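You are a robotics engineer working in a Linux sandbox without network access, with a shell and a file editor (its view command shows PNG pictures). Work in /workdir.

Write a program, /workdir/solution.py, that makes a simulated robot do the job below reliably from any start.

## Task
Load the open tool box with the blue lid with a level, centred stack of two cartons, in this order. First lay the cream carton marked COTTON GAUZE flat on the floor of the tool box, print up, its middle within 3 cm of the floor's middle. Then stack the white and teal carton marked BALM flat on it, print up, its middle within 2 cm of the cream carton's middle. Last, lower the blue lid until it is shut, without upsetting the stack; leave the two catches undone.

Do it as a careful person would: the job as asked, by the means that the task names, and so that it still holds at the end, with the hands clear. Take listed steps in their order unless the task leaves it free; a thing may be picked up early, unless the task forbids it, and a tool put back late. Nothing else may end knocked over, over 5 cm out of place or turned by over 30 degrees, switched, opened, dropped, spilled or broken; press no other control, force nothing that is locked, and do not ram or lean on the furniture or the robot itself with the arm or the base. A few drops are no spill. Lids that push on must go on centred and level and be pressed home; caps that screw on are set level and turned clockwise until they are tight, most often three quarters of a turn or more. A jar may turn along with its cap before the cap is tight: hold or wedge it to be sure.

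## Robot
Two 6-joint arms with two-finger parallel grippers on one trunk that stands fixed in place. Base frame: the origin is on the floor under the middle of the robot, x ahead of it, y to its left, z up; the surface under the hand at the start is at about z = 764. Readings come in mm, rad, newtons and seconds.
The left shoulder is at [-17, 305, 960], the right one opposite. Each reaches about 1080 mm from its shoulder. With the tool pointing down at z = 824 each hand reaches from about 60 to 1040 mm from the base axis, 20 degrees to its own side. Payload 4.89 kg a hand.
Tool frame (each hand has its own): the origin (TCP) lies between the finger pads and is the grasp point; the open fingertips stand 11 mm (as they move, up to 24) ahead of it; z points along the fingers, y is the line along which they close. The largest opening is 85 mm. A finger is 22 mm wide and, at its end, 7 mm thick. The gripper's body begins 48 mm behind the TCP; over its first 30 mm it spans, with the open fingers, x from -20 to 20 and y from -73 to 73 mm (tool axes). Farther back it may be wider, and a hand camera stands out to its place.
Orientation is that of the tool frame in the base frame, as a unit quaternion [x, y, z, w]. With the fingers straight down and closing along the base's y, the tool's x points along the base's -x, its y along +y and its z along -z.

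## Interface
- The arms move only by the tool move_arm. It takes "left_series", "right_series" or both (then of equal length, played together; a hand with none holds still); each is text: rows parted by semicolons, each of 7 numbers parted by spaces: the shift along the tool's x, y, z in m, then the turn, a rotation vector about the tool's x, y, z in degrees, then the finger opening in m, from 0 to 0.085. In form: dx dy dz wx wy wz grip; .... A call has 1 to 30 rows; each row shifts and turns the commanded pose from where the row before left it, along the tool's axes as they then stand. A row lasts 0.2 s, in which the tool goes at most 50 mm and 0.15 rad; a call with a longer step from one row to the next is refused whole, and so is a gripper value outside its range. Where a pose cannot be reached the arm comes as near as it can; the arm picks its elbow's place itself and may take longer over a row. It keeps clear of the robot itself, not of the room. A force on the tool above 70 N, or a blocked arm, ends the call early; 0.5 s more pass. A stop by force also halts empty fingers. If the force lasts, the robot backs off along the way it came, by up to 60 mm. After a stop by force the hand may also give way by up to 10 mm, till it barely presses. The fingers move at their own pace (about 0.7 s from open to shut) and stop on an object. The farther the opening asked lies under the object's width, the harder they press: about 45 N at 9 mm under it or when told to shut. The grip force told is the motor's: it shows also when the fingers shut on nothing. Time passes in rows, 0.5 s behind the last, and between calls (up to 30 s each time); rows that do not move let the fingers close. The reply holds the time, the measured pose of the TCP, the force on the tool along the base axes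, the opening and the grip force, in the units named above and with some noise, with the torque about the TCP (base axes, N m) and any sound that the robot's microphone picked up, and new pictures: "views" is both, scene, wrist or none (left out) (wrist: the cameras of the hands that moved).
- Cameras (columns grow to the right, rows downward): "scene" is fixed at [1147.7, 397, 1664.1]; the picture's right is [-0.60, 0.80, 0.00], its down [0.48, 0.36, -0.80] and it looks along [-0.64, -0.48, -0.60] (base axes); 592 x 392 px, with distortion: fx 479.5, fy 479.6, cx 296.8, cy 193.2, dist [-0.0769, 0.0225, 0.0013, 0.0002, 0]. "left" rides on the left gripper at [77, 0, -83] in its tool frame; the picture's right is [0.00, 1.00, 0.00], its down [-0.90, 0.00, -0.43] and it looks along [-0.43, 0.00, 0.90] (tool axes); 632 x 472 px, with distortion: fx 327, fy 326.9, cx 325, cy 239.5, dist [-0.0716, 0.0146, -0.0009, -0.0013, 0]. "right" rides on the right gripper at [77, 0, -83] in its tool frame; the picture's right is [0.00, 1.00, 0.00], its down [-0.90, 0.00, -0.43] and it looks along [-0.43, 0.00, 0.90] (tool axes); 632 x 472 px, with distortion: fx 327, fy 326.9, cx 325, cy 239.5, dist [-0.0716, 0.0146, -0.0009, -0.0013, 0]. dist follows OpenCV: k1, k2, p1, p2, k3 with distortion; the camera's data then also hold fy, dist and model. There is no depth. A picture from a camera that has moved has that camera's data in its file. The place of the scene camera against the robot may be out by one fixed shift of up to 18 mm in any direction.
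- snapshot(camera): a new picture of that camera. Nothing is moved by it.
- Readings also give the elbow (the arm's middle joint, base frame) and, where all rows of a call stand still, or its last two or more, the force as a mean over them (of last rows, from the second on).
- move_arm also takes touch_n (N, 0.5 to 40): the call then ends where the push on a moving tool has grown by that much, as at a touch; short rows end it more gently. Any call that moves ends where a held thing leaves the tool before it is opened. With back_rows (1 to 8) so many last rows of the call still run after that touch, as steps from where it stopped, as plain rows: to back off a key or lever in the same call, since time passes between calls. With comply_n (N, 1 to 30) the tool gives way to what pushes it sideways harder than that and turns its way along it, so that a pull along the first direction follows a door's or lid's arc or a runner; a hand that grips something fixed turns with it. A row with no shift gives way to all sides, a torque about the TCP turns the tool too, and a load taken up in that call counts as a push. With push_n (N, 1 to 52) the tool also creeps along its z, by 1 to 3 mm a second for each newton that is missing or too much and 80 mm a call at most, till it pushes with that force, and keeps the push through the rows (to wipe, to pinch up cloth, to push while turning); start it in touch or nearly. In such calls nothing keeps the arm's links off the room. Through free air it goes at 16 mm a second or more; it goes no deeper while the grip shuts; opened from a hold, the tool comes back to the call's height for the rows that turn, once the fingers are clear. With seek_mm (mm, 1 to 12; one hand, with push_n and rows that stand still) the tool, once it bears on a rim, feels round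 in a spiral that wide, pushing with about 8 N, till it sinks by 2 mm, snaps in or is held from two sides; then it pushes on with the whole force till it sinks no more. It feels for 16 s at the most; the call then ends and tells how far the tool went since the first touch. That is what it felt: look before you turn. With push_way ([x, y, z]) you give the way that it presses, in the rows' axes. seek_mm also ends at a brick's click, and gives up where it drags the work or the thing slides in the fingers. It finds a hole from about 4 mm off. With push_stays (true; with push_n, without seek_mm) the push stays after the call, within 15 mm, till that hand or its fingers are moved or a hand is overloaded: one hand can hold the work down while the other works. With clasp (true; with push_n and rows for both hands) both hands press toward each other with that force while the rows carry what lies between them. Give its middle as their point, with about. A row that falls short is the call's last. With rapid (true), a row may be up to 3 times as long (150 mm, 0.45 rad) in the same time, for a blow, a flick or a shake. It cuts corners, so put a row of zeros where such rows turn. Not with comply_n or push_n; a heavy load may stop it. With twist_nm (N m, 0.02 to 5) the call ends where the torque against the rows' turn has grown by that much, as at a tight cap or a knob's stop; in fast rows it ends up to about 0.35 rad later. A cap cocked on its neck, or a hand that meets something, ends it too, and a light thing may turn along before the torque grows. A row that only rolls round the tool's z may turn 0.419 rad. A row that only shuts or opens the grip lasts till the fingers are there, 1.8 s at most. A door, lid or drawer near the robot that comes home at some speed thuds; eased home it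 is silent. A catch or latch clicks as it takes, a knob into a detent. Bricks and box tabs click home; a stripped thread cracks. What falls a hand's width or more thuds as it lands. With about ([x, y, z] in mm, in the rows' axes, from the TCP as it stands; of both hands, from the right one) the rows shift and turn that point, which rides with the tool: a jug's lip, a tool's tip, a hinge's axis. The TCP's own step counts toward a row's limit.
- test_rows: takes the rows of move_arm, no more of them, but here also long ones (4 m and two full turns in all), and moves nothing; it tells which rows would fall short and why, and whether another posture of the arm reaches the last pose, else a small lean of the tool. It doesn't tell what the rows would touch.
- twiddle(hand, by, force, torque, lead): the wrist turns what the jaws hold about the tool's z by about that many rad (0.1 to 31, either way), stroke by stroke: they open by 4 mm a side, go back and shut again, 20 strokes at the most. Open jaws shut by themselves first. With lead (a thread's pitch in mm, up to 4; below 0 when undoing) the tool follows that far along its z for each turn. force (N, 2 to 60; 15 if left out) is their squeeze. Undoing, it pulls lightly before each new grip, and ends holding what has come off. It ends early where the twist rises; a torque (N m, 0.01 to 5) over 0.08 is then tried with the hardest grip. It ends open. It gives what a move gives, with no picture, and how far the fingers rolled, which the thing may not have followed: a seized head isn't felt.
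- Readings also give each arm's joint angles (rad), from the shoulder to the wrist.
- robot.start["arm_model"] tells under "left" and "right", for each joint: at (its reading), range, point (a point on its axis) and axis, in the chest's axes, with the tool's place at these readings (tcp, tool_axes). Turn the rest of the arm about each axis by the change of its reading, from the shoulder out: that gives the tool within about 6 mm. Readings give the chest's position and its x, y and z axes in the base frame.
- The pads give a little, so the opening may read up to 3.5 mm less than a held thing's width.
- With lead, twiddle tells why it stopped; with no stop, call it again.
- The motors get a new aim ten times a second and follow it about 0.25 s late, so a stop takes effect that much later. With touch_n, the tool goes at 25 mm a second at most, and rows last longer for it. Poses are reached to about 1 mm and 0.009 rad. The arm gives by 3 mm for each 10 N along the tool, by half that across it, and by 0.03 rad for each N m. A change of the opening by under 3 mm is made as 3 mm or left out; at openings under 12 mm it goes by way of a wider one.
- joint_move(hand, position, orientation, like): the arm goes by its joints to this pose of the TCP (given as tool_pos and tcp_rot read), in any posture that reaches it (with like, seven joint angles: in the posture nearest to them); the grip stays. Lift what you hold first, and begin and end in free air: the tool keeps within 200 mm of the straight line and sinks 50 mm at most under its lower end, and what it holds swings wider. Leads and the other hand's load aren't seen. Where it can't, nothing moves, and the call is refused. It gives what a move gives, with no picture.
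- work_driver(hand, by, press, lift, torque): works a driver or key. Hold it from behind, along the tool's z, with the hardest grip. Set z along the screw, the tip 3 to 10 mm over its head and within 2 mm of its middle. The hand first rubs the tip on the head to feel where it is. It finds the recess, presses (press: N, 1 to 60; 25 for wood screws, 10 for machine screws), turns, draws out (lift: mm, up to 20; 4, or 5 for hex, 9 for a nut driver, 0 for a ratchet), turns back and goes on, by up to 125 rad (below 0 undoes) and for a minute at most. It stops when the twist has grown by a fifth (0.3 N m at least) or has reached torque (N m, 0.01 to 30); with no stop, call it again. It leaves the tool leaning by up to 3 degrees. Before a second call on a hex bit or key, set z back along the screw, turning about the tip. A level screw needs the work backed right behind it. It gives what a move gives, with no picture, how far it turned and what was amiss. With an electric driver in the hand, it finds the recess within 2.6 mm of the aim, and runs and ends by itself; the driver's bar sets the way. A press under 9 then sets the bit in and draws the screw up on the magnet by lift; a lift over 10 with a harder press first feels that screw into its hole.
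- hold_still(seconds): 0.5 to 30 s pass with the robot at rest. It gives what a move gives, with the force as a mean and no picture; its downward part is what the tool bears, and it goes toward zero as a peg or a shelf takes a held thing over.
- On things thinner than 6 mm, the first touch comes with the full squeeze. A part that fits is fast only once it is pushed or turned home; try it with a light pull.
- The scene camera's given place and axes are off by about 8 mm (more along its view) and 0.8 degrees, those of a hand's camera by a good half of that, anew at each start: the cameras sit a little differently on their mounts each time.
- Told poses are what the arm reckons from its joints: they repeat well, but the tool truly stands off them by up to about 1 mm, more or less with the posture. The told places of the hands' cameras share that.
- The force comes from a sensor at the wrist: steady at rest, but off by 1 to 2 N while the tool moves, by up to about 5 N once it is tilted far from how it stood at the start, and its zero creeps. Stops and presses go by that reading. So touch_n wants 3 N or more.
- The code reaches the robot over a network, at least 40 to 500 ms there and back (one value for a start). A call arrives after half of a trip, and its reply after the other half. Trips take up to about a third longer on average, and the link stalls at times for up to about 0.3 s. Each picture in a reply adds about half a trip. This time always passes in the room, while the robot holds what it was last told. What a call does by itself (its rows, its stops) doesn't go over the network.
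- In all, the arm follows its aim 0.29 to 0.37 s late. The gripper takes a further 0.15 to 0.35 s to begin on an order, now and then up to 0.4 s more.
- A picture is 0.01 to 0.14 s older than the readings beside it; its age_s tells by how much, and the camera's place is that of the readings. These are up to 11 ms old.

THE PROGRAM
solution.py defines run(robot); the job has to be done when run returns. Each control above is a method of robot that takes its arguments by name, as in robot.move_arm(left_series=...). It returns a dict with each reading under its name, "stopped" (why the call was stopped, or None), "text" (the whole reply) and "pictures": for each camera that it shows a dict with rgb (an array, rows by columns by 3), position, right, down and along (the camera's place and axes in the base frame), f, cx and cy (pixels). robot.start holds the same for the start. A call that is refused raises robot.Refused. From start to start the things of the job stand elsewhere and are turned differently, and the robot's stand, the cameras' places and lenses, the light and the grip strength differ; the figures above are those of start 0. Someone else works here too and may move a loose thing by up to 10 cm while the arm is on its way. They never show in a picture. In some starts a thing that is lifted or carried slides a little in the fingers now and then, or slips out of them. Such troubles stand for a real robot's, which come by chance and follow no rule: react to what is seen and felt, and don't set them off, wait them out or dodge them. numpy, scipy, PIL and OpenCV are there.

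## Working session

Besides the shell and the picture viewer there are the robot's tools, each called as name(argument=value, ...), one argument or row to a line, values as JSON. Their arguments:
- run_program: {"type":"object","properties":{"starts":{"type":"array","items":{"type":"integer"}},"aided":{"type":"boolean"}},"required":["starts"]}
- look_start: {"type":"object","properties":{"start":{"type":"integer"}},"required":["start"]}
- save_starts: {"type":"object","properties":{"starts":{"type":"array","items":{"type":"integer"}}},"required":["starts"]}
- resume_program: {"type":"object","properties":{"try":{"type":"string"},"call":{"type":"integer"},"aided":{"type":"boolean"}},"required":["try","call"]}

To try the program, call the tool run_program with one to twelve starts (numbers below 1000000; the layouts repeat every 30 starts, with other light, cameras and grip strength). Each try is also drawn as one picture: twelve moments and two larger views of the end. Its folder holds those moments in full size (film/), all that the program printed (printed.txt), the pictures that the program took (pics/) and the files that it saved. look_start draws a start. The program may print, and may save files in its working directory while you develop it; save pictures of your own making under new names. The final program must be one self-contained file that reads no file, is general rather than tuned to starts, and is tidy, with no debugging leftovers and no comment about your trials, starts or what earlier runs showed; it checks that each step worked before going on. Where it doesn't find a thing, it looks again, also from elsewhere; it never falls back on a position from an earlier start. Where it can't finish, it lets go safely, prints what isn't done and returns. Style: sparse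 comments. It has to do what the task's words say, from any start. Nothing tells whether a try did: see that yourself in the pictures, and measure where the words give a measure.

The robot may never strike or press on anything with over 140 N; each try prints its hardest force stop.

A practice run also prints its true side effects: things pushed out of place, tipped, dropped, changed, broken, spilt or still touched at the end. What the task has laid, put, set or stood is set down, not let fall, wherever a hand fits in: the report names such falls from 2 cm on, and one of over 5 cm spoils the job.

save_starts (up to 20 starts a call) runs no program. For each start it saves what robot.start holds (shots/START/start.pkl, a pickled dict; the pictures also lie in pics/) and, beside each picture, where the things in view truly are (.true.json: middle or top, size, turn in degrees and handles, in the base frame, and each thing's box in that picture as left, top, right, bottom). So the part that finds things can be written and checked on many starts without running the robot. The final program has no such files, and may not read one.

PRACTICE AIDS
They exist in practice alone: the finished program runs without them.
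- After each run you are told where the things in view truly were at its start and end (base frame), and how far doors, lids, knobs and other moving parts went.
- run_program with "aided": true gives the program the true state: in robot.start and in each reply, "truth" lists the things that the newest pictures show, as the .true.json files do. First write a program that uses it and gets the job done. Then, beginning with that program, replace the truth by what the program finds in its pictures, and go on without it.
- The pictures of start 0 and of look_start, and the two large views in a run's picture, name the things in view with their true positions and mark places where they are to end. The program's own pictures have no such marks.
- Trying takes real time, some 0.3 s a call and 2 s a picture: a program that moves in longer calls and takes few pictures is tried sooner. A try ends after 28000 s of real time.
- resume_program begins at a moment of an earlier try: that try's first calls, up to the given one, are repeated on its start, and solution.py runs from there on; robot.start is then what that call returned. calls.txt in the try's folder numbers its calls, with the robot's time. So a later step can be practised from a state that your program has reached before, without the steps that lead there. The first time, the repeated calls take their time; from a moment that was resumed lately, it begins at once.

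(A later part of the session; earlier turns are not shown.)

run_program(
  starts=[30,31,32,33,34,35,36,37,38,39],
  aided=true,
)

```text
start 30: the program ran to its end; ended at 273 s after 96 calls; force stops 0; side effects: none; picture: runs/020_start30/film.png
truly, at the start (base frame, mm): gauze box middle [273.0, 6.0, 786.0], turned -90.0 degrees; tool box top [684.0, -231.0, 768.0], turned 169.0 degrees; balm box middle [265.0, 250.0, 784.0], turned -90.0 degrees; tool box lid middle [652.0, -403.0, 983.0], turned to 105.0 degrees (shut 0.0, open 105.0)
truly, at the end (base frame, mm): gauze box middle [682.0, -231.0, 790.0], turned -11.0 degrees; balm box middle [681.0, -232.0, 833.0], turned 169.0 degrees; tool box lid middle [652.0, -403.0, 983.0], turned to 105.0 degrees (shut 0.0, open 105.0)
truly, parts that move: tool box lid turns from 0 (shut) to 105 (open) degrees: 105 at the start, 105 to 105 on the way, 105 at the end; right tool box catch turns from 0 (shut) to 100 (open) degrees: 100 at the start, 100 to 100 on the way, 100 at the end; left tool box catch turns from 0 (shut) to 100 (open) degrees: 100 at the start, 100 to 100 on the way, 100 at the end; spray bottle trigger turns from 0 (shut) to 20 (open) degrees: -0 at the start, -0 to -0 on the way, -0 at the end
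DROP gauz [266. -92. 219.]
Looking again: the gauze carton slipped out of the fingers
#13 find gauz (array([345.,   8., 786.]), 'back', 180)
Looking again: the hand met something on its way to the balm carton
#25 find balm (array([292., 177., 783.]), 'print', 0)
Done.

start 31: the program ran to its end; ended at 216 s after 75 calls; force stops 0; side effects: balm box was dropped, not set down; picture: runs/020_start31/film.png
truly, at the start (base frame, mm): gauze box middle [437.0, 80.0, 786.0], turned -90.0 degrees; tool box top [757.0, -94.0, 768.0], turned 178.0 degrees; balm box middle [292.0, 37.0, 784.0], turned -90.0 degrees; tool box lid middle [752.0, -269.0, 983.0], turned to 105.0 degrees (shut 0.0, open 105.0)
truly, at the end (base frame, mm): gauze box middle [757.0, -96.0, 790.0], turned -2.0 degrees; balm box middle [642.0, -87.0, 788.0], turned 78.0 degrees; tool box lid middle [752.0, -269.0, 983.0], turned to 105.0 degrees (shut 0.0, open 105.0)
truly, parts that move: tool box lid turns from 0 (shut) to 105 (open) degrees: 105 at the start, 105 to 105 on the way, 105 at the end; right tool box catch turns from 0 (shut) to 100 (open) degrees: 100 at the start, 100 to 100 on the way, 100 at the end; left tool box catch turns from 0 (shut) to 100 (open) degrees: 100 at the start, 100 to 100 on the way, 100 at the end; spray bottle trigger turns from 0 (shut) to 20 (open) degrees: -0 at the start, -0 to -0 on the way, -0 at the end
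Looking again: the balm carton isn't where it was
#17 find balm (array([279., -30., 784.]), 'print', 0)
t 160+2.3  [623. -77. 966.] ['heard: thud']
DROP balm [133. -14. 199.]
Looking again: the balm carton slipped out of the fingers
#22 find balm (array([621., -75., 789.]), 'print', 0)
#26 find balm (array([641., -86., 788.]), 'print', 1)
Giving up: no way to take the balm carton
Not done: the balm carton is not in its place; the lid is not shut

start 32: the program ran to its end; ended at 320 s after 104 calls; force stops 0; side effects: none; picture: runs/020_start32/film.png
truly, at the start (base frame, mm): gauze box middle [419.0, -19.0, 786.0], turned -90.0 degrees; tool box top [750.0, -90.0, 768.0], turned 180.0 degrees; balm box middle [339.0, 25.0, 784.0], turned -90.0 degrees; tool box lid middle [750.0, -265.0, 983.0], turned to 105.0 degrees (shut 0.0, open 105.0)
truly, at the end (base frame, mm): gauze box middle [749.0, -89.0, 790.0], turned 0.0 degrees; balm box middle [748.0, -89.0, 833.0], turned 0.0 degrees; tool box lid middle [750.0, -265.0, 983.0], turned to 105.0 degrees (shut 0.0, open 105.0)
truly, parts that move: tool box lid turns from 0 (shut) to 105 (open) degrees: 105 at the start, 105 to 105 on the way, 105 at the end; right tool box catch turns from 0 (shut) to 100 (open) degrees: 100 at the start, 100 to 100 on the way, 100 at the end; left tool box catch turns from 0 (shut) to 100 (open) degrees: 100 at the start, 100 to 100 on the way, 100 at the end; spray bottle trigger turns from 0 (shut) to 20 (open) degrees: -0 at the start, -0 to -0 on the way, -0 at the end
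Looking again: the gauze carton isn't where it was
#12 find gauz (array([434., -80., 786.]), 'print', 0)
DROP balm [228. -64. 199.]
Looking again: the balm carton slipped out of the fingers
#21 find balm (array([404., -44., 784.]), 'back', 180)
Done.

start 33: the program ran to its end; ended at 223 s after 78 calls; force stops 0; side effects: none; picture: runs/020_start33/film.png
truly, at the start (base frame, mm): gauze box middle [360.0, -74.0, 786.0], turned -90.0 degrees; tool box top [654.0, 9.0, 768.0], turned 172.0 degrees; balm box middle [436.0, 424.0, 784.0], turned -90.0 degrees; tool box lid middle [629.0, -164.0, 983.0], turned to 105.0 degrees (shut 0.0, open 105.0)
truly, at the end (base frame, mm): gauze box middle [652.0, 9.0, 790.0], turned -8.0 degrees; balm box middle [651.0, 9.0, 833.0], turned 171.0 degrees; tool box lid middle [629.0, -164.0, 983.0], turned to 105.0 degrees (shut 0.0, open 105.0)
truly, parts that move: tool box lid turns from 0 (shut) to 105 (open) degrees: 105 at the start, 105 to 105 on the way, 105 at the end; right tool box catch turns from 0 (shut) to 100 (open) degrees: 100 at the start, 100 to 100 on the way, 100 at the end; left tool box catch turns from 0 (shut) to 100 (open) degrees: 100 at the start, 100 to 100 on the way, 100 at the end
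t 58+2.0  [ 372.   87. 1016.] ['heard: thud']
DROP gauz [289. -37. 250.]
Looking again: the gauze carton slipped out of the fingers
#13 find gauz (array([366.,  85., 785.]), 'print', 0)
Looking again: the balm carton isn't where it was
#22 find balm (array([430., 515., 783.]), 'print', 0)
Done.

start 34: the program ran to its end; ended at 257 s after 78 calls; force stops 0; side effects: balm box was dropped, not set down; picture: runs/020_start34/film.png
truly, at the start (base frame, mm): gauze box middle [280.0, 192.0, 786.0], turned -90.0 degrees; tool box top [580.0, -11.0, 768.0], turned 180.0 degrees; balm box middle [266.0, 46.0, 784.0], turned -90.0 degrees; tool box lid middle [580.0, -186.0, 983.0], turned to 105.0 degrees (shut 0.0, open 105.0); right tool box catch middle [468.0, 124.0, 855.0], turned to 100.0 degrees (shut 0.0, open 100.0)
truly, at the end (base frame, mm): gauze box middle [580.0, 11.0, 790.0], turned -1.0 degrees; balm box middle [580.0, -10.0, 833.0], turned 180.0 degrees; tool box lid middle [580.0, -186.0, 983.0], turned to 105.0 degrees (shut 0.0, open 105.0)
truly, parts that move: tool box lid turns from 0 (shut) to 105 (open) degrees: 105 at the start, 105 to 105 on the way, 105 at the end; right tool box catch turns from 0 (shut) to 100 (open) degrees: 100 at the start, 100 to 100 on the way, 100 at the end; left tool box catch turns from 0 (shut) to 100 (open) degrees: 100 at the start, 100 to 100 on the way, 100 at the end
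t 129+2.4  [580. -12. 966.] ['heard: thud']
DROP balm [ -1.   1. 199.]
Looking again: the balm carton slipped out of the fingers
#17 find balm (array([579., -35., 832.]), 'print', 0)
#21 find balm (array([579., -13., 832.]), 'print', 0)
Done.

start 35: the program ran to its end; ended at 356 s after 112 calls; force stops 0; side effects: none; picture: runs/020_start35/film.png
truly, at the start (base frame, mm): gauze box middle [443.0, -105.0, 786.0], turned -90.0 degrees; balm box middle [288.0, 302.0, 784.0], turned -90.0 degrees; tool box lid middle [488.0, -33.0, 983.0], turned to 105.0 degrees (shut 0.0, open 105.0)
truly, at the end (base frame, mm): gauze box middle [660.0, -49.0, 790.0], turned -5.0 degrees; balm box middle [662.0, -46.0, 833.0], turned -4.0 degrees; tool box lid middle [488.0, -33.0, 983.0], turned to 105.0 degrees (shut 0.0, open 105.0)
truly, parts that move: tool box lid turns from 0 (shut) to 105 (open) degrees: 105 at the start, 105 to 105 on the way, 105 at the end; left tool box catch turns from 0 (shut) to 100 (open) degrees: 100 at the start, 100 to 100 on the way, 100 at the end; right tool box catch turns from 0 (shut) to 100 (open) degrees: 100 at the start, 100 to 100 on the way, 100 at the end; spray bottle trigger turns from 0 (shut) to 20 (open) degrees: -0 at the start, -0 to -0 on the way, -0 at the end
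#12 find gauz (array([371., -64., 786.]), 'print', 0)
Looking again: the balm carton isn't where it was
#20 find balm (array([309., 227., 784.]), 'print', 0)
t 211+2.0  [ 526.   84. 1173.] ['heard: thud']
DROP balm [120. 143. 406.]
Looking again: the balm carton slipped out of the fingers
#25 find balm None
#28 find balm (array([694.,  19., 789.]), 'print', 0)
#32 find balm (array([670.,  61., 789.]), 'print', 0)
Done.

start 36: the program ran to its end; ended at 261 s after 92 calls; force stops 0; side effects: none; picture: runs/020_start36/film.png
truly, at the start (base frame, mm): gauze box middle [283.0, -84.0, 786.0], turned -90.0 degrees; tool box top [686.0, 4.0, 768.0], turned 174.0 degrees; balm box middle [348.0, 441.0, 784.0], turned -90.0 degrees; tool box lid middle [669.0, -170.0, 983.0], turned to 105.0 degrees (shut 0.0, open 105.0)
truly, at the end (base frame, mm): gauze box middle [685.0, 1.0, 790.0], turned -6.0 degrees; balm box middle [686.0, 0.0, 833.0], turned -6.0 degrees; tool box lid middle [669.0, -170.0, 983.0], turned to 105.0 degrees (shut 0.0, open 105.0)
truly, parts that move: tool box lid turns from 0 (shut) to 105 (open) degrees: 105 at the start, 105 to 105 on the way, 105 at the end; right tool box catch turns from 0 (shut) to 100 (open) degrees: 100 at the start, 100 to 100 on the way, 100 at the end; left tool box catch turns from 0 (shut) to 100 (open) degrees: 100 at the start, 100 to 100 on the way, 100 at the end; spray bottle trigger turns from 0 (shut) to 20 (open) degrees: -0 at the start, -0 to -0 on the way, -0 at the end
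t 50+3.0 stopped in row 10 (left hand): the held  [282. -84. 967.] ['heard: thud']
DROP gauz [149. -38. 318.]
Looking again: the gauze carton slipped out of the fingers
#13 find gauz (array([279., -88., 786.]), 'print', 0)
Looking again: the gauze carton isn't where it was
#17 find gauz (array([ 349., -114.,  786.]), 'print', 0)
t 178+2.0 stopped in row 8 (left hand): the held t [348. 441. 932.] 
Looking again: the balm carton slipped out of the fingers
#26 find balm (array([356., 441., 783.]), 'print', 0)
Done.

start 37: the program ran to its end; ended at 183 s after 65 calls; force stops 0; side effects: none; picture: runs/020_start37/film.png
truly, at the start (base frame, mm): gauze box middle [266.0, 218.0, 786.0], turned -90.0 degrees; tool box top [751.0, -74.0, 768.0], turned 175.0 degrees; balm box middle [346.0, 299.0, 784.0], turned -90.0 degrees; tool box lid middle [737.0, -248.0, 983.0], turned to 105.0 degrees (shut 0.0, open 105.0)
truly, at the end (base frame, mm): gauze box middle [753.0, -72.0, 790.0], turned -5.0 degrees; balm box middle [750.0, -75.0, 833.0], turned 175.0 degrees; tool box lid middle [737.0, -248.0, 983.0], turned to 105.0 degrees (shut 0.0, open 105.0)
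truly, parts that move: tool box lid turns from 0 (shut) to 105 (open) degrees: 105 at the start, 105 to 105 on the way, 105 at the end; right tool box catch turns from 0 (shut) to 100 (open) degrees: 100 at the start, 100 to 100 on the way, 100 at the end; left tool box catch turns from 0 (shut) to 100 (open) degrees: 100 at the start, 100 to 100 on the way, 100 at the end; spray bottle trigger turns from 0 (shut) to 20 (open) degrees: -0 at the start, -0 to -0 on the way, -0 at the end
t 116+1.9  [548. 114. 968.] ['heard: thud']
DROP balm [ 217. -170.  199.]
Looking again: the balm carton slipped out of the fingers
#17 find balm (array([561., 131., 785.]), 'print', 0)
Done.

start 38: the program ran to its end; ended at 276 s after 86 calls; force stops 0; side effects: gauze box tipped; gauze box was dropped, not set down; gauze box was let fall 13 cm into its place; picture: runs/020_start38/film.png
truly, at the start (base frame, mm): gauze box middle [461.0, -60.0, 786.0], turned -90.0 degrees; tool box top [750.0, -40.0, 768.0], turned 180.0 degrees; balm box middle [267.0, 209.0, 784.0], turned -90.0 degrees; tool box lid middle [750.0, -215.0, 983.0], turned to 105.0 degrees (shut 0.0, open 105.0)
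truly, at the end (base frame, mm): gauze box middle [602.0, -22.0, 833.0], turned -91.0 degrees; tool box top [750.0, -40.0, 768.0], turned 180.0 degrees; balm box middle [267.0, 209.0, 784.0], turned -90.0 degrees; tool box lid middle [750.0, -215.0, 983.0], turned to 105.0 degrees (shut 0.0, open 105.0)
truly, parts that move: tool box lid turns from 0 (shut) to 105 (open) degrees: 105 at the start, 105 to 105 on the way, 105 at the end; right tool box catch turns from 0 (shut) to 100 (open) degrees: 100 at the start, 100 to 100 on the way, 100 at the end; left tool box catch turns from 0 (shut) to 100 (open) degrees: 100 at the start, 100 to 100 on the way, 100 at the end; spray bottle trigger turns from 0 (shut) to 20 (open) degrees: -0 at the start, -0 to -0 on the way, -0 at the end
Looking again: the gauze carton isn't where it was
#12 find gauz (array([497.,   9., 786.]), 'print', 0)
#16 find gauz (array([451.,   9., 787.]), 'print', 0)
DROP gauz [181. -31. 205.]
Looking again: the gauze carton slipped out of the fingers
#21 find gauz None
#24 find gauz None
#27 find gauz None
#30 find gauz None
#33 find gauz None
#36 find gauz None
Giving up: couldn't find the gauze carton
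Not done: the gauze carton is not in its place; the balm carton is not in its place; the lid is not shut

start 39: the program ran to its end; ended at 188 s after 66 calls; force stops 0; side effects: none; picture: runs/020_start39/film.png
truly, at the start (base frame, mm): gauze box middle [302.0, -126.0, 786.0], turned -90.0 degrees; tool box top [713.0, -253.0, 768.0], turned 165.0 degrees; balm box middle [497.0, 221.0, 784.0], turned -90.0 degrees; tool box lid middle [667.0, -421.0, 983.0], turned to 105.0 degrees (shut 0.0, open 105.0)
truly, at the end (base frame, mm): gauze box middle [713.0, -253.0, 790.0], turned 165.0 degrees; balm box middle [713.0, -253.0, 833.0], turned -15.0 degrees; tool box lid middle [667.0, -421.0, 983.0], turned to 105.0 degrees (shut 0.0, open 105.0)
truly, parts that move: tool box lid turns from 0 (shut) to 105 (open) degrees: 105 at the start, 105 to 105 on the way, 105 at the end; right tool box catch turns from 0 (shut) to 100 (open) degrees: 100 at the start, 100 to 100 on the way, 100 at the end; left tool box catch turns from 0 (shut) to 100 (open) degrees: 100 at the start, 100 to 100 on the way, 100 at the end; spray bottle trigger turns from 0 (shut) to 20 (open) degrees: -0 at the start, -0 to -0 on the way, -0 at the end
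t 58+1.9  [ 624. -226.  970.] ['heard: thud']
DROP gauz [ 91.  -3. 202.]
Looking again: the gauze carton slipped out of the fingers
#13 find gauz (array([ 621., -227.,  791.]), 'print', 0)
Done.
```

```bash
cd /workdir && ls dev runs | head -120 && cat dev/build.sh && wc -l dev/p*.py && cat dev/p1_geom.py
```

```text
dev:
aid1.py
aid2.py
build.sh
cal.py
data.py
dbg.py
drop.py
gr.py
lay.py
ov.py
ov2.py
p1_geom.py
p2_plan.py
p3a_view.py
p3b_fit.py
p3c_eyes.py
p4_move.py
p5_job.py
rep.py
room.py
tb.py
tc.py
th.py
tk.py
tl.py
tl2.py
tl3.py
tl4.py
tl5.py
tl6.py
tl7.py
tm.py
tp.py
tp5.py
tt.py
v1.py
v2.py
v3.py
v4.py
xbase.py

runs:
003_start0
004_start0
005_start0
005_start12
005_start4
006_start0
006_start12
007_start0
008_start0
008_start1
008_start12
008_start2
009_start1
010_start2
011_start0
011_start12
011_start2
011_start5
012_start1
012_start10
012_start18
012_start19
012_start20
012_start21
012_start26
012_start27
012_start3
012_start7
013_start1
014_start11
014_start6
014_start8
014_start9
015_start6
016_start11
016_start13
016_start14
016_start15
016_start16
016_start17
016_start22
016_start23
016_start24
016_start25
016_start8
016_start9
017_start25
018_start25
019_start25
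020_start30
020_start31
020_start32
020_start33
020_start34
020_start35
020_start36
020_start37
020_start38
020_start39
cd /workdir/dev; cat p1_geom.py p2_plan.py p3a_view.py p3b_fit.py p3c_eyes.py p4_move.py p5_job.py "$@" > ../solution.py; python3 -m py_compile ../solution.py; wc -l ../solution.py
  309 dev/p1_geom.py
  326 dev/p2_plan.py
  159 dev/p3a_view.py
  236 dev/p3b_fit.py
   97 dev/p3c_eyes.py
   53 dev/p4_move.py
  354 dev/p5_job.py
 1534 total
"""Stack two cartons in the tool box and lower its lid. Lengths are mm in the base frame."""
import functools
import itertools

import cv2
import numpy as np
from scipy.optimize import least_squares
from scipy.spatial.transform import Rotation

HANDS = ("left", "right")
TABLE = 764.0
UP = np.array([0.0, 0.0, 1.0])
OPEN = 85.0
CAMERA = np.array([77.0, 0.0, -83.0])

# Tool box frame: origin under the floor's middle, x along the hinge, y toward it.
FLOOR, RIM, LID_TOP, LID_OPEN = 4.0, 124.0, 179.0, 105.0
HINGE = np.array([0.0, 106.0, RIM])
BAR = np.array([0.0, 0.0, 192.0])
LIP = np.array([0.0, -109.0, 125.0])

# Grid on which the table is mapped.
MAP_CORNER, MAP_STEP, MAP_CELLS = np.array([150.0, -550.0]), 2.0, (450, 600)

BOX, GAUZE, BALM = "tool box", "gauze carton", "balm carton"
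SIZE = {GAUZE: np.array([130.0, 72.0, 45.0]), BALM: np.array([115.0, 62.0, 40.0])}

# How dark the print is at least; then a band along the face that it covers and two that stay blank.
INK = {GAUZE: (0.05, ((1, 7), (12, 18), (-10, -4))), BALM: (0.25, ((-27, -17), (22, 27), (2, 4)))}

# The turn that brings each face of a carton to the top.
FACES = {"print": (0, 0, 0), "back": (180, 0, 0), "side": (90, 0, 0), "other side": (-90, 0, 0),
         "end": (0, 90, 0), "other end": (0, -90, 0)}


class Trouble(Exception):
    """The job can't be finished; the message says what was seen or felt."""


class Upset(Trouble):
    """A step failed, but may work after a fresh look."""


def unit(v):
    return v / np.linalg.norm(v, axis=-1, keepdims=True)


def dot(a, b):
    return np.einsum("...i,...i->...", a, b)


def pose(xyz=(0, 0, 0), turn=(0, 0, 0)):
    """4x4 pose from a position and a rotation vector in degrees."""
    T = np.eye(4)
    T[:3, :3] = Rotation.from_rotvec(np.array(turn, float), degrees=True).as_matrix()
    T[:3, 3] = xyz
    return T


def inv(T):
    return np.linalg.inv(T)


def apply(T, points):
    return points @ np.swapaxes(T[..., :3, :3], -1, -2) + T[..., None, :3, 3]


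def shifted(T, by):
    T = np.array(T)
    T[..., :3, 3] += by
    return T


def rotvec(T):
    return Rotation.from_matrix(T[..., :3, :3]).as_rotvec(degrees=True)


def apart(A, B):
    """Distance and angle between two poses."""
    return np.linalg.norm(A[:3, 3] - B[:3, 3]), np.linalg.norm(rotvec(inv(A) @ B))


def line(A, B, step=20.0, turn=6.0):
    """Poses after A up to B along a straight line."""
    dist, angle = apart(A, B)
    n = max(1, int(np.ceil(max(dist / step, angle / turn))))
    w, d = rotvec(inv(A) @ B), B[:3, 3] - A[:3, 3]
    return np.array([shifted(A @ pose(turn=w * k / n), d * k / n) for k in range(1, n + 1)])


def tilt_of(T):
    """Angle between a pose's z and the vertical."""
    return np.degrees(np.arccos(np.clip(T[..., 2, 2], -1, 1)))


def yaw_of(T):
    return np.degrees(np.arctan2(T[1, 0], T[0, 0]))


def lid_pose(box, angle):
    """Pose of the lid, whose frame is the box's when it is shut."""
    return box @ pose(HINGE, (-angle, 0, 0)) @ pose(-HINGE)


def pointing_down(xyz, yaw=0.0, tilt=0.0):
    """Tool pose; at yaw 0 the camera is on the robot's side, and tilt > 0 points away from it."""
    return pose(xyz, (0, 0, yaw)) @ pose(turn=(0, 180 - tilt, 0))


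def resting_pose(name, face, xy, yaw, support):
    turned = pose(turn=FACES[face])
    return pose((*xy, support + np.abs(turned[2, :3]) @ SIZE[name] / 2), (0, 0, yaw)) @ turned


def top_face(T):
    return max(FACES, key=lambda face: pose(turn=FACES[face])[2, :3] @ T[2, :3])


def map_points(z, step=MAP_STEP):
    """The table's grid at a height; rows go along x and columns along y."""
    x, y = np.meshgrid(*[low + np.arange(0, n * MAP_STEP, step) for low, n in zip(MAP_CORNER, MAP_CELLS)], indexing="ij")
    return np.dstack([x, y, np.full_like(x, z)])


def fingertip(opening):
    """How far the fingertips stand ahead of the TCP."""
    return np.sqrt(57.5 ** 2 - (opening / 2 - 5.5) ** 2) - 33.0


def box_distance(points, middle, half):
    d = np.abs(points - middle) - half
    return np.linalg.norm(np.maximum(d, 0), axis=-1) + np.minimum(d.max(axis=-1), 0)


def segment_distance(points, a, b):
    a, ab = a[:, None], (b - a)[:, None]
    t = np.clip(dot(points - a, ab) / dot(ab, ab), 0, 1)
    return np.linalg.norm(points - a - t[..., None] * ab, axis=-1)


# ---------------------------------------------------------------- arms and free space

def hand_spheres(opening):
    """Rows of x, y, z, radius in the tool frame: (fingers, rest of the hand)."""
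    y, tip = opening / 2, fingertip(opening)
    knuckle = (54 + opening * 0.095, -62 - opening ** 2 / 314)
    fingers, body = [], []
    for s in (-1, 1):
        fingers += [(x, s * (y + 3.7), tip - 3.5, 3.7) for x in (-7.5, 0, 7.5)]
        fingers += [(x, s * (y + 6.3), tip - z, 6.3) for x in (-5, 5) for z in (12, 22, 32)]
        for x in (-6, 6):
            body += [(x, s * (y + 14), tip - 45, 11), (x, s * (y + 25), tip - 52, 11),
                     (x, s * knuckle[0], knuckle[1], 11),
                     (x, s * (y + 25 + knuckle[0]) / 2, (tip - 52 + knuckle[1]) / 2, 11)]
        body += [(0, s * 18, -68, 22), (0, s * 22, -88, 22), (-50, s * 11, -85, 9), (-50, s * 11, -118, 9)]
    body += [(0, 0, -68, 22), (0, 0, -116, 42), (0, 0, -145, 43), (80, 0, -97, 27), (50, 0, -112, 12)]
    return np.array(fingers, float), np.array(body, float)


class Arm:
    """Closed-form kinematics of one arm, elbow up and wrist unflipped."""
    UPPER, FORE, OFFSET, WRIST, TOOL = 425.0, 392.0, 134.0, 100.0, 242.0

    def __init__(self, start, name):
        model = start["arm_model"][name]
        self.name, self.side = name, 1.0 if name == "left" else -1.0
        self.base = np.array(model["point"][0]) + start["chest position"]
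        self.limits = np.delete(np.array(model["range"]), 2, axis=0)

    def solve(self, T):
        """Joint angles, the points and axes along the arm, and whether each pose is well in reach."""
        x, z = T[:, :3, 0], T[:, :3, 2]
        wrist = T[:, :3, 3] - self.TOOL * z
        r = wrist - self.base
        flat = np.maximum(np.hypot(r[:, 0], r[:, 1]), self.OFFSET)
        heading = np.arctan2(r[:, 1], r[:, 0]) + self.side * np.arcsin(self.OFFSET / flat)
        ahead = np.stack([np.cos(heading), np.sin(heading), 0 * heading], axis=1)
        out = self.side * np.cross(UP, ahead)
        bend = np.arccos(np.clip(-dot(z, out), -1, 1))
        pitch = np.arctan2(-dot(z, ahead), -z[:, 2])
        link = ahead * np.cos(pitch)[:, None] - UP * np.sin(pitch)[:, None]
        u, v = dot(r - self.WRIST * link, ahead), (r - self.WRIST * link)[:, 2]
        c = (u * u + v * v - self.UPPER ** 2 - self.FORE ** 2) / (2 * self.UPPER * self.FORE)
        elbow = np.arccos(np.clip(c, -1, 1))
        lift = np.arctan2(u, v) - np.arctan2(self.FORE * np.sin(elbow), self.UPPER + self.FORE * np.cos(elbow))
        roll = np.arctan2(self.side * dot(np.cross(link, x), z), -dot(link, x))
        q = np.stack([-self.side * heading, lift, elbow, lift + elbow - pitch, bend, roll], axis=1)
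        ok = np.all((q > self.limits[:, 0] + 0.1) & (q < self.limits[:, 1] - 0.1), axis=1)
        ok &= (elbow > 0.3) & (np.sin(bend) > 0.35) & (flat > 230)
        knee = self.base + self.UPPER * (ahead * np.sin(lift)[:, None] + UP * np.cos(lift)[:, None])
        return q, ok, (knee, wrist, link, out)

    def links(self, T, points):
        """Capsules (end, end, radius): shoulder, upper arm, elbow, forearm and three at the wrist."""
        knee, wrist, link, out = points
        base, z, first = self.base + 0 * out, T[:, :3, 2], wrist - self.WRIST * link
        return [(base, base - 158 * out, 62), (base - 138 * out, knee - 138 * out, 52),
                (knee + 0 * out, knee - 147 * out, 57), (knee - 7 * out, first + 127 * out, 40),
                (first + 147 * out, first, 42), (first, wrist, 42), (wrist - 20 * z, wrist + 70 * z, 42)]

    def with_roll(self, T, roll):
        """The poses turned about the tool's z so that the last joint reads roll."""
        change = -self.side * np.degrees(roll - self.solve(T)[0][:, 5])
        return np.array([t @ pose(turn=(0, 0, c)) for t, c in zip(T, change)])


def beads(capsules, counts):
    """Spheres along capsules: centres (pose, sphere, 3) and radii."""
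    centres = [a[:, None] + np.linspace(0, 1, n)[:, None] * (b - a)[:, None] for (a, b, _), n in zip(capsules, counts)]
    return np.concatenate(centres, axis=1), np.repeat([c[2] for c in capsules], counts).astype(float)


class World:
    """What is known of the things, and how much room a pose leaves around them."""
    ARM_MARGIN, CLUTTER, WALL, ROOMY = 10.0, 45.0, 770.0, 25.0

    def __init__(self):
        self.box, self.lid = None, LID_OPEN
        self.cartons = {}
        self.resting = {}
        self.arms = {}
        self.bare = np.zeros(MAP_CELLS, bool)

    def over_bare(self, points):
        """Which points lie over table that was seen to be bare."""
        cells = np.clip(((points[..., :2] - MAP_CORNER) / MAP_STEP).round().astype(int), 0, np.subtract(MAP_CELLS, 1))
        return self.bare[cells[..., 0], cells[..., 1]]

    def clutter_risk(self, tools, opening):
        """For each tool pose, how much of the hand is low over places not known to be bare."""
        spheres = np.concatenate(hand_spheres(opening + 6))
        points = apply(tools, spheres[:, :3])
        low = points[..., 2] - spheres[:, 3] < TABLE + 55
        return (low & ~self.over_bare(points)).sum(axis=1) / 20

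    def in_box(self, T):
        return bool(np.all(np.abs((inv(self.box) @ T)[:3, 3]) < (195, 95, RIM)))

    def tub_distance(self, points):
        p = apply(inv(self.box), points)
        wall = np.abs(box_distance(p[..., :2], 0, np.array([184, 86.5])) - 10) - 5
        above = p[..., 2] - RIM
        tub = np.hypot(np.maximum(wall, 0), np.maximum(above, 0)) + np.minimum(np.maximum(wall, above), 0)
        p[..., 0] = np.abs(p[..., 0])
        return np.minimum(tub, box_distance(p, (112, -128, 96), (20, 28, 22)))

    def lid_distance(self, points, angles=None, bar=True):
        angles = [self.lid] if angles is None else angles
        p = apply(inv(np.array([lid_pose(self.box, a) for a in angles])), points)
        d = box_distance(p, (0, -1, (RIM + LID_TOP) / 2), (200, 103, (LID_TOP - RIM) / 2))
        return np.minimum(d, box_distance(p, (0, 0, 188), (80, 11, 10))) if bar else d

    def carton_distance(self, points, skip):
        d = np.full(points.shape[:-1], np.inf)
        for name, T in self.cartons.items():
            if name != skip:
                d = np.minimum(d, box_distance(apply(inv(T), points), 0, SIZE[name] / 2))
        return d

    def room(self, hand, T, opening=OPEN, target=None, load=None, lid_angles=None):
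        """Least gap for each tool pose, at most ROOMY, and -inf where it is out of reach.

        The fingers may touch target: a carton or "lid". load holds points of a held thing.
        """
        arm = self.arms[hand]
        _, ok, points = arm.solve(T)
        result = np.full(len(T), -np.inf)
        if not ok.any():
            return result
        T, points = T[ok], [p[ok] for p in points]
        angles = None if lid_angles is None else np.asarray(lid_angles)[ok]
        links = arm.links(T, points)
        centres, radii = beads(links[1:], (5, 3, 11, 4, 2, 3))
        fingers, body = hand_spheres(opening)
        groups = [("arm", centres, radii + self.ARM_MARGIN), ("body", apply(T, body[:, :3]), body[:, 3]),
                  ("fingers", apply(T, fingers[:, :3]), fingers[:, 3])]
        if load is not None:
            groups.append(("load", apply(T, load), np.zeros(len(load))))
        idle = "right" if hand == "left" else "left"
        at = self.resting[idle][None]
        others = self.arms[idle].links(at, self.arms[idle].solve(at)[2])
        others.append((at[:, :3, 3] - 100 * at[:, :3, 2], at[:, :3, 3] - 60 * at[:, :3, 2], 100))
        least = np.full(len(T), self.ROOMY)
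        wall = self.WALL if self.box is None else max(self.WALL, abs(self.box[1, 3]) + 650)
        for part, p, r in groups:
            gaps = [box_distance(p, (14, 0, 740), (140, 552, 58)) - 5, wall - np.abs(p[..., 1]),
                    np.hypot(p[..., 0] + 80, p[..., 1]) - 50,
                    self.carton_distance(p, target if part in ("fingers", "load") or load is not None else None)]
            gaps += [segment_distance(p, a, b) - radius - 25 for a, b, radius in others]
            if part == "arm":
                gaps.append(p[..., 2] - TABLE - self.CLUTTER)
                if self.box is not None:  # tall things may stand unseen beyond the box
                    gaps.append(np.maximum(self.box[0, 3] + 135 - p[..., 0], p[..., 2] - TABLE - 300))
            else:
                gaps += [segment_distance(p, a, b) - radius - 12 for a, b, radius in links[:4]]
                height = p[..., 2] - TABLE
                gaps.append({"body": height - 12, "fingers": 4 * height - 3 * r, "load": height + self.ROOMY}[part])
            if self.box is not None and not (part == "fingers" and target == "lid"):
                gaps += [self.tub_distance(p), self.lid_distance(p, angles, bar=target != "lid" or part == "arm")]
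            least = np.minimum(least, (np.minimum.reduce(gaps) - r).min(axis=1))
        result[ok] = least
        return result

    def path_room(self, hand, path, *args, **kwargs):
        """Least gap along a path, -inf if a joint would have to jump."""
        q, ok, _ = self.arms[hand].solve(path)
        if not ok.all() or (len(q) > 1 and np.abs(np.diff(q, axis=0)).max() > 0.6):
            return -np.inf
        return self.room(hand, path, *args, **kwargs).min()
```

```bash
cd /workdir && cat dev/p2_plan.py
```

```text
# ---------------------------------------------------------------- planning

LEAST_ROOM, STEEPEST, PRESS_OPENING = 4.0, 118.0, 20.0


def carton_points(name):
    """Points on a carton's edges, in its frame: x along the print, z out of it."""
    grid = [p for p in itertools.product((-1, -0.5, 0, 0.5, 1), (-1, 0, 1), (-1, 1)) if abs(p[0]) == 1 or p[1]]
    return np.array(grid) * SIZE[name] / 2


@functools.lru_cache(None)
def carton_grasps(name, across):
    """Tool poses in the carton's frame that close along one of its axes, the pads well on its faces."""
    size, axes, grasps = SIZE[name], np.eye(3), []
    other = 3 - across
    reach, half = size[0] / 2 - 26, size[other] / 2
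    for angle, offset, flip in itertools.product(np.radians(range(0, 360, 15)), np.linspace(-reach, reach, 7), (1, -1)):
        sin, cos = np.sin(angle), np.cos(angle).round(6)
        level = max(6 - half + fingertip(size[across]) * abs(cos) + 11 * abs(sin), half - 30)
        T = pose(offset * axes[0] + np.sign(cos) * level * axes[other])
        y, z = flip * axes[across], -sin * axes[0] - cos * axes[other]
        T[:3, :3] = np.column_stack([np.cross(y, z), y, z])
        grasps.append(T)
    return np.array(grasps)


def grasp_width(name, grasp):
    return SIZE[name][np.argmax(np.abs(grasp[:3, 1]))]


def release_opening(width):
    return min(OPEN, width + 16)


def swollen(name, grasp):
    """Points round a held carton in the tool frame, with room for it to slide down or sag."""
    points = apply(inv(grasp), carton_points(name) * (1 + 24 / SIZE[name]))
    return np.concatenate([points, points + (0, 0, 15)])


def sweep(arm, A, B):
    """Straight path on which the last joint turns evenly, so that it stays in its range."""
    rolls = arm.solve(np.array([A, B]))[0][:, 5]
    axis = np.cross(A[:3, 2], B[:3, 2])
    swing = np.degrees(np.arctan2(np.linalg.norm(axis), A[:3, 2] @ B[:3, 2]))
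    axis = axis / max(np.linalg.norm(axis), 1e-9)
    n = 1 + int(max(apart(A, B)[0] / 25, swing / 6, abs(rolls[1] - rolls[0]) / 0.12))
    t = np.arange(1, n + 1) / n
    path = np.tile(A, (n, 1, 1))
    path[:, :3, :3] = Rotation.from_rotvec(np.outer(t, axis * swing), degrees=True).as_matrix() @ A[:3, :3]
    path[:, :3, 3] += np.outer(t, B[:3, 3] - A[:3, 3])
    return arm.with_roll(path, rolls[0] + t * (rolls[1] - rolls[0]))


def route(world, hand, A, B, opening=OPEN, target=None, load=None):
    """A clear path from A to B that stays above low clutter, or None."""
    arm, args = world.arms[hand], (opening, target, load)
    ends = world.room(hand, np.array([A, B]), *args)
    if not np.isfinite(ends[1]):
        return None
    lowest = min(A[2, 3], B[2, 3], TABLE + 150) - 1
    roll = arm.solve(np.array([A, B]))[0][:, 5].mean()
    rng = np.random.default_rng(0)

    def detours(T):
        found = [shifted(T, UP * h) for h in (40, 80, 130, 190, 260)]
        for _ in range(40):
            V = shifted(T, -T[:3, 2] * rng.uniform(0, 60) + rng.uniform((-170, -170, 0), (60, 170, 280)))
            if rng.random() < 0.4:
                V = arm.with_roll(pointing_down(V[:3, 3], 0, rng.uniform(0, 25))[None], roll)[0]
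            found.append(V)
        return found

    def leg(P, Q, margin, widening):
        path = sweep(arm, P, Q)
        if path[:, 2, 3].min() < lowest or np.abs(np.diff(arm.solve(np.array([P, *path]))[0], axis=0)).max() > 0.6:
            return None
        gone, left = (np.linalg.norm(path[:, :3, 3] - T[:3, 3], axis=1) for T in (A, B))
        wanted = np.minimum(margin, ends[1] - 1 + widening * left)
        wanted = np.minimum(wanted, np.where(gone < 60, ends[0] - 1, np.inf))
        wanted = np.minimum(wanted, max(ends[0], 0) - 1 + 0.15 * gone)
        return path if np.all(world.room(hand, path, *args) >= wanted) else None

    nothing = np.zeros((0, 4, 4))
    for care in ((20, 0.15), (9, 0)):
        direct = leg(A, B, *care)
        if direct is not None:
            return direct
        firsts = [(V, path) for V in detours(A) for path in [leg(A, V, *care)] if path is not None]
        lasts = [(V, path) for V in detours(B) for path in [leg(V, B, *care)] if path is not None]
        pairs = itertools.product([(A, nothing)] + firsts, [(B, nothing)] + lasts)
        pairs = sorted(pairs, key=lambda p: len(p[0][1]) + len(p[1][1]) + apart(p[0][0], p[1][0])[0] / 25)
        for (P, first), (Q, last) in pairs[:200]:
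            middle = leg(P, Q, *care)
            if middle is not None:
                return np.concatenate([first, middle, last])
    return None


def look_poses(world, hand, point, distance, count):
    """Reachable poses that point at a place from different sides."""
    poses = np.array([pointing_down(point, yaw, tilt) @ pose((0, 0, -distance))
                      for tilt in (0, 12, 24, 40) for yaw in range(0, 360, 30)])
    poses = poses[world.room(hand, poses) >= 15]
    cameras = apply(poses, CAMERA[None])[:, 0]
    chosen, spread = [], np.full(len(poses), 250.0)
    while len(poses) and len(chosen) < count and spread.max() > 60:
        k = np.argmax(spread - 3 * np.abs(165 - tilt_of(poses)) - 0.1 * cameras[:, 0])
        chosen.append(poses[k])
        spread = np.minimum(spread, np.linalg.norm(cameras - cameras[k], axis=1))
        spread[spread <= 60] = -np.inf
    return sorted(chosen, key=lambda T: world.arms[hand].solve(T[None])[0][0, 5])


def way_out(world, hand, T, name, opening, load=None):
    """The roomiest short path away from a carton, straight up or back along the fingers: (room, path)."""
    back, best = -T[:3, 2], (-np.inf, None)
    rise = max(85, TABLE + RIM + 80 - T[2, 3]) if world.in_box(T) else 85
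    for way in [UP] if back[2] > 0.99 else [UP, unit(UP + back), back]:
        path = np.array([shifted(T, way * rise / way[2] * k / 6) for k in range(7)])
        room = world.path_room(hand, path, opening, name)
        if load is not None and room > best[0] + 1:
            room = min(room, world.room(hand, path[1:], opening, name, load).min())
        if room > best[0] + 1:
            best = (room, path)
    return best


def carry_route(world, hand, A, B, name, grasp):
    """Path for a held carton, rising clear of everything first where there is room for that."""
    args = (grasp_width(name, grasp), name, swollen(name, grasp))
    climb = line(A, shifted(A, UP * max(B[2, 3] - A[2, 3], 0)))
    if world.path_room(hand, climb, *args) >= LEAST_ROOM:
        rest = route(world, hand, climb[-1], B, *args)
        if rest is not None:
            return np.concatenate([climb, rest])
    return route(world, hand, A, B, *args)


def awkwardness(world, tools, opening, room):
    """Cost of tool poses at a carton: for leaning, for little room and for clutter near by."""
    tilt = 180 - tilt_of(tools)
    tight = np.where(room >= LEAST_ROOM, 30 / np.maximum(room, 1), 12 - np.maximum(room, -500) / 3)
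    risk = 0 if world.in_box(tools[0]) else 6 * world.clutter_risk(tools, opening)
    return 0.05 * tilt + 0.001 * tilt ** 2 + tight + risk


def picks(world, name, blocked):
    """For each hand and closing axis: hand, opening, grasps, their room and their cost.

    Grasps near the tool poses in blocked count as having no room.
    """
    carton = world.cartons[name]
    for across, hand in itertools.product((1, 2), HANDS):
        if abs(carton[2, across]) < 0.65:
            grasps = carton_grasps(name, across)
            grasps = grasps[tilt_of(carton @ grasps) > STEEPEST]
            tools, opening = carton @ grasps, release_opening(SIZE[name][across])
            room = world.room(hand, tools, opening, name)
            for T in blocked:
                room[(np.linalg.norm(tools[:, :3, 3] - T[:3, 3], axis=1) < 20) & (tools[:, :3, 2] @ T[:3, 2] > 0.93)] = -20
            yield hand, opening, grasps, room, awkwardness(world, tools, opening, room) + 0.2 * np.abs(grasps[:, 0, 3])


def transfers(world, name, goals, blocked):
    """Ways to take a carton to one of the goals (pose, cost), best first: (hand, grasp, goal)."""
    found = []
    for hand, opening, grasps, room, effort in picks(world, name, blocked):
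        for goal, cost in goals:
            usable = np.flatnonzero((room >= LEAST_ROOM) & (tilt_of(goal @ grasps) > STEEPEST))
            if len(usable):
                tools = goal @ grasps[usable]
                there = world.room(hand, tools, opening, name)
                total = effort[usable] + cost + awkwardness(world, tools, opening, there)
                found += [(t, hand, grasps[k], goal) for t, k, r in zip(total, usable, there) if r >= LEAST_ROOM]
    for _, hand, grasp, goal in sorted(found, key=lambda f: f[0])[:100]:
        args = (name, release_opening(grasp_width(name, grasp)), apply(inv(grasp), carton_points(name)))
        room, lift = way_out(world, hand, world.cartons[name] @ grasp, *args)
        if room < LEAST_ROOM:
            continue
        room, leave = way_out(world, hand, goal @ grasp, *args)
        if room >= LEAST_ROOM and carry_route(world, hand, lift[-1], leave[-1], name, grasp) is not None:
            yield hand, grasp, goal


def final_goals(world, name):
    if name == BALM:
        under = world.cartons[GAUZE]
        xyz = (*under[:2, 3], TABLE + FLOOR + SIZE[GAUZE][2] + SIZE[BALM][2] / 2)
        return [(pose(xyz, (0, 0, yaw_of(under) + turn)), turn % 180 / 4) for turn in (0, 90, 180, 270)]
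    return [(world.box @ pose((0, -aside, FLOOR + SIZE[GAUZE][2] / 2), (0, 0, turn)), aside / 2 + turn % 180 / 30)
            for turn in (0, 90, 180, 270) for aside in (0, 8)]


def next_face(face):
    """Resting faces that are one quarter turn nearer to print up."""
    return ["print"] if face in ("print", "end", "other end") else ["end", "other end"]


def table_goals(world, name, faces):
    """Poses (pose, cost) at the roomiest bare places of the table, with one of the faces up."""
    points = map_points(TABLE + 20).reshape(1, -1, 3)
    local = np.abs(apply(inv(world.box), points) - (0, 25, 0))
    free = world.bare & ((world.carton_distance(points, name) > 20) & np.any(local[..., :2] > (230, 200), axis=-1)).reshape(MAP_CELLS)
    space = cv2.distanceTransform(free.astype(np.uint8), cv2.DIST_L2, 3).ravel() * MAP_STEP
    points = points[0]
    score = np.minimum(space, 120) - 0.08 * np.linalg.norm(points - world.cartons[name][:3, 3], axis=1)
    score[(space < 60) | (points[:, 0] > 650)] = -np.inf
    goals = []
    for rank in range(3):
        best = points[np.argmax(score)]
        if np.isfinite(score.max()):
            goals += [(resting_pose(name, face, best[:2], yaw, TABLE), 2 * rank)
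                      for face in faces for yaw in range(0, 360, 45)]
        score[np.linalg.norm(points - best, axis=1) < 90] = -np.inf
    return goals


def presses(world, name):
    """Tool poses with the fingertips on the middle of a carton's top."""
    carton = world.cartons[name]
    axis = np.argmax(np.abs(carton[2, :3]))
    top = carton[:3, 3] + carton[:3, axis] * np.sign(carton[2, axis]) * SIZE[name][axis] / 2
    fingers = hand_spheres(PRESS_OPENING)[0]
    for tilt, yaw in itertools.product((0, 20, -20, 35, -35, 50), range(0, 360, 30)):
        T = pointing_down((0, 0, 0), yaw, tilt)
        tips = apply(T, fingers[:, :3]) - np.outer(fingers[:, 3], UP)
        yield shifted(T, top - tips[tips[:, 2] < tips[:, 2].min() + 0.1].mean(axis=0))


def slides(world, name, blocked):
    """Ways to drag a carton by its top to where it is easier to take: (hand, tool pose, shift)."""
    carton, found = world.cartons[name], []
    points = apply(carton, carton_points(name))

    def cost_at(shift):
        world.cartons[name] = shifted(carton, shift)
        cost = min(pick[4].min() for pick in picks(world, name, blocked))
        world.cartons[name] = carton
        return cost

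    now = cost_at(0)
    for length, angle in itertools.product((25, 50, 85, 130), np.radians(range(0, 360, 30))):
        shift = length * np.array([np.cos(angle), np.sin(angle), 0])
        swept = points + np.linspace(0, 1, 14)[:, None, None] * shift
        gap = np.minimum(world.tub_distance(swept), world.carton_distance(swept, name)).min(axis=1)
        bare = 1 if world.in_box(carton) else world.over_bare(swept[-1]).mean()
        if gap.min() >= min(gap[0], 8) - 2 and bare > 0.6:
            cost = cost_at(shift)
            if cost < now - 1.5:
                found.append((cost + 0.02 * length + 20 * (1 - bare), shift))
    tools = np.array(list(presses(world, name)))
    for _, shift in sorted(found, key=lambda f: f[0])[:12]:
        options = []
        for hand in HANDS:
            stations = [shifted(tools, part * shift) @ pose((0, 0, -back)) for part in (0, 0.5, 1) for back in (0, 25, 50)]
            room = np.min([world.room(hand, T, PRESS_OPENING, name) for T in stations], axis=0)
            cost = awkwardness(world, tools, PRESS_OPENING, room)
            options += [(cost[k], hand, tools[k]) for k in np.flatnonzero(room >= LEAST_ROOM)]
        for _, hand, tool in sorted(options, key=lambda o: o[0])[:3]:
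            yield hand, tool, shift


def bar_grip(lean, side, flip):
    """Tool pose in the lid's frame on the carry handle, the fingertips 2 mm off the lid."""
    T = pose(turn=(lean, 0, 0)) @ pointing_down((0, 0, 0), 0, -side) @ pose(turn=(0, 0, flip))
    fingers = hand_spheres(22)[0]
    spare = BAR[2] + (apply(T, fingers[:, :3])[:, 2] - fingers[:, 3]).min() - LID_TOP - 2
    return shifted(T, BAR - spare / T[2, 2] * T[:3, 2])


def fork_grip(angle, first, lean, sides, flip):
    """Tool pose in the lid's frame, and opening, with the open jaws astride its front edge.

    High up the outer finger pushes; lower down the lip rests on the inner one, which ends as
    a ramp whose tip reaches under the lip but stays outside the box's wall.
    """
    slope = np.interp(angle, (8, 55, 70, max(first, 71)), (40, 0, 0, lean))
    side = np.interp(angle, (10, first), sides)
    along = np.interp(angle, (10, 50), (0, -np.clip(side, -35, 35)))
    _, deep, thick = apply(pose(turn=(min(slope, 0), 0, 0)), np.array([[0, 9, LID_TOP - LIP[2]]]))[0]
    play = np.interp(angle, (min(70, first - 10), first), (0, 10))
    opening = np.interp(angle, (30, 55), (OPEN, thick + 7 + 1.2 * play))
    depth = np.interp(angle, (1.5, 4, 8, 45, 70), (3.8, 9, 16, 20, deep + 14))
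    sin, cos, tip = np.sin(np.radians(side)), np.cos(np.radians(side)), fingertip(opening)
    tcp = (along + 11 * cos * np.clip(side / 15, -1, 1) - tip * sin, depth - tip * cos - 11 * abs(sin), opening / 2 - play)
    T = pose(LIP, (-slope, 0, 0)) @ pose(tcp, (0, 0, -side)) @ pose(turn=(-90, 0, 0)) @ pose(turn=(0, 0, flip))
    return T, opening


def stand_off(world, hand, T, opening, angle):
    """How far the hand can back away from the lid along its fingers, and the room there."""
    lengths = (50, 35, 20, 10)
    room = world.room(hand, np.array([T @ pose((0, 0, -d)) for d in lengths]), opening, "lid", None, [angle] * 4)
    return next(((d, r) for d, r in zip(lengths, room) if r >= LEAST_ROOM), (0, 0))


def lid_grips(first):
    """Ways to take a lid that stands at an angle: cost, kind, and grip and opening by angle."""
    for lean, side, flip in itertools.product((0, 8, 15), (0, 15, -15, 30, -30, 42, -42), (0, 180)):
        yield 12 + 0.4 * lean + 0.06 * abs(side), "bar", lambda a, T=bar_grip(lean, side, flip): (T, 50.0)
    if first > 66:
        for lean, end, start, flip in itertools.product((0, -15, -30), (0, 20, -20), (0, 22, -22, 42, -42), (0, 180)):
            grip = functools.partial(fork_grip, first=first, lean=lean, sides=(end, start), flip=flip)
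            yield -0.1 * lean + 0.06 * abs(start) + 0.15 * abs(end), "fork", grip


def lid_plans(world, tries):
    """Ways to lower the lid, best first: (hand, kind, grip); kinds tried before cost more."""
    angles, found = np.linspace(world.lid, 0, 22), []
    lids = np.array([lid_pose(world.box, a) for a in angles])
    for cost, kind, grip in lid_grips(world.lid):
        tools, openings = zip(*[grip(a) for a in angles])
        path = lids @ np.array(tools)
        for hand in HANDS:
            room = min(world.path_room(hand, path[part], max(openings[part]), "lid", None, angles[part])
                       for part in (slice(0, 11), slice(10, None)))
            if room >= LEAST_ROOM:
                (before, near), (after, far) = (stand_off(world, hand, path[k], openings[k], angles[k]) for k in (0, -1))
                if before >= 20 and after:
                    total = cost + 12 * tries.count(kind) + 80 / min(room, near, far, 12) + 200 / before + 40 / after
                    found.append((total, hand, kind, grip))
    return [f[1:] for f in sorted(found, key=lambda f: f[0])]
```

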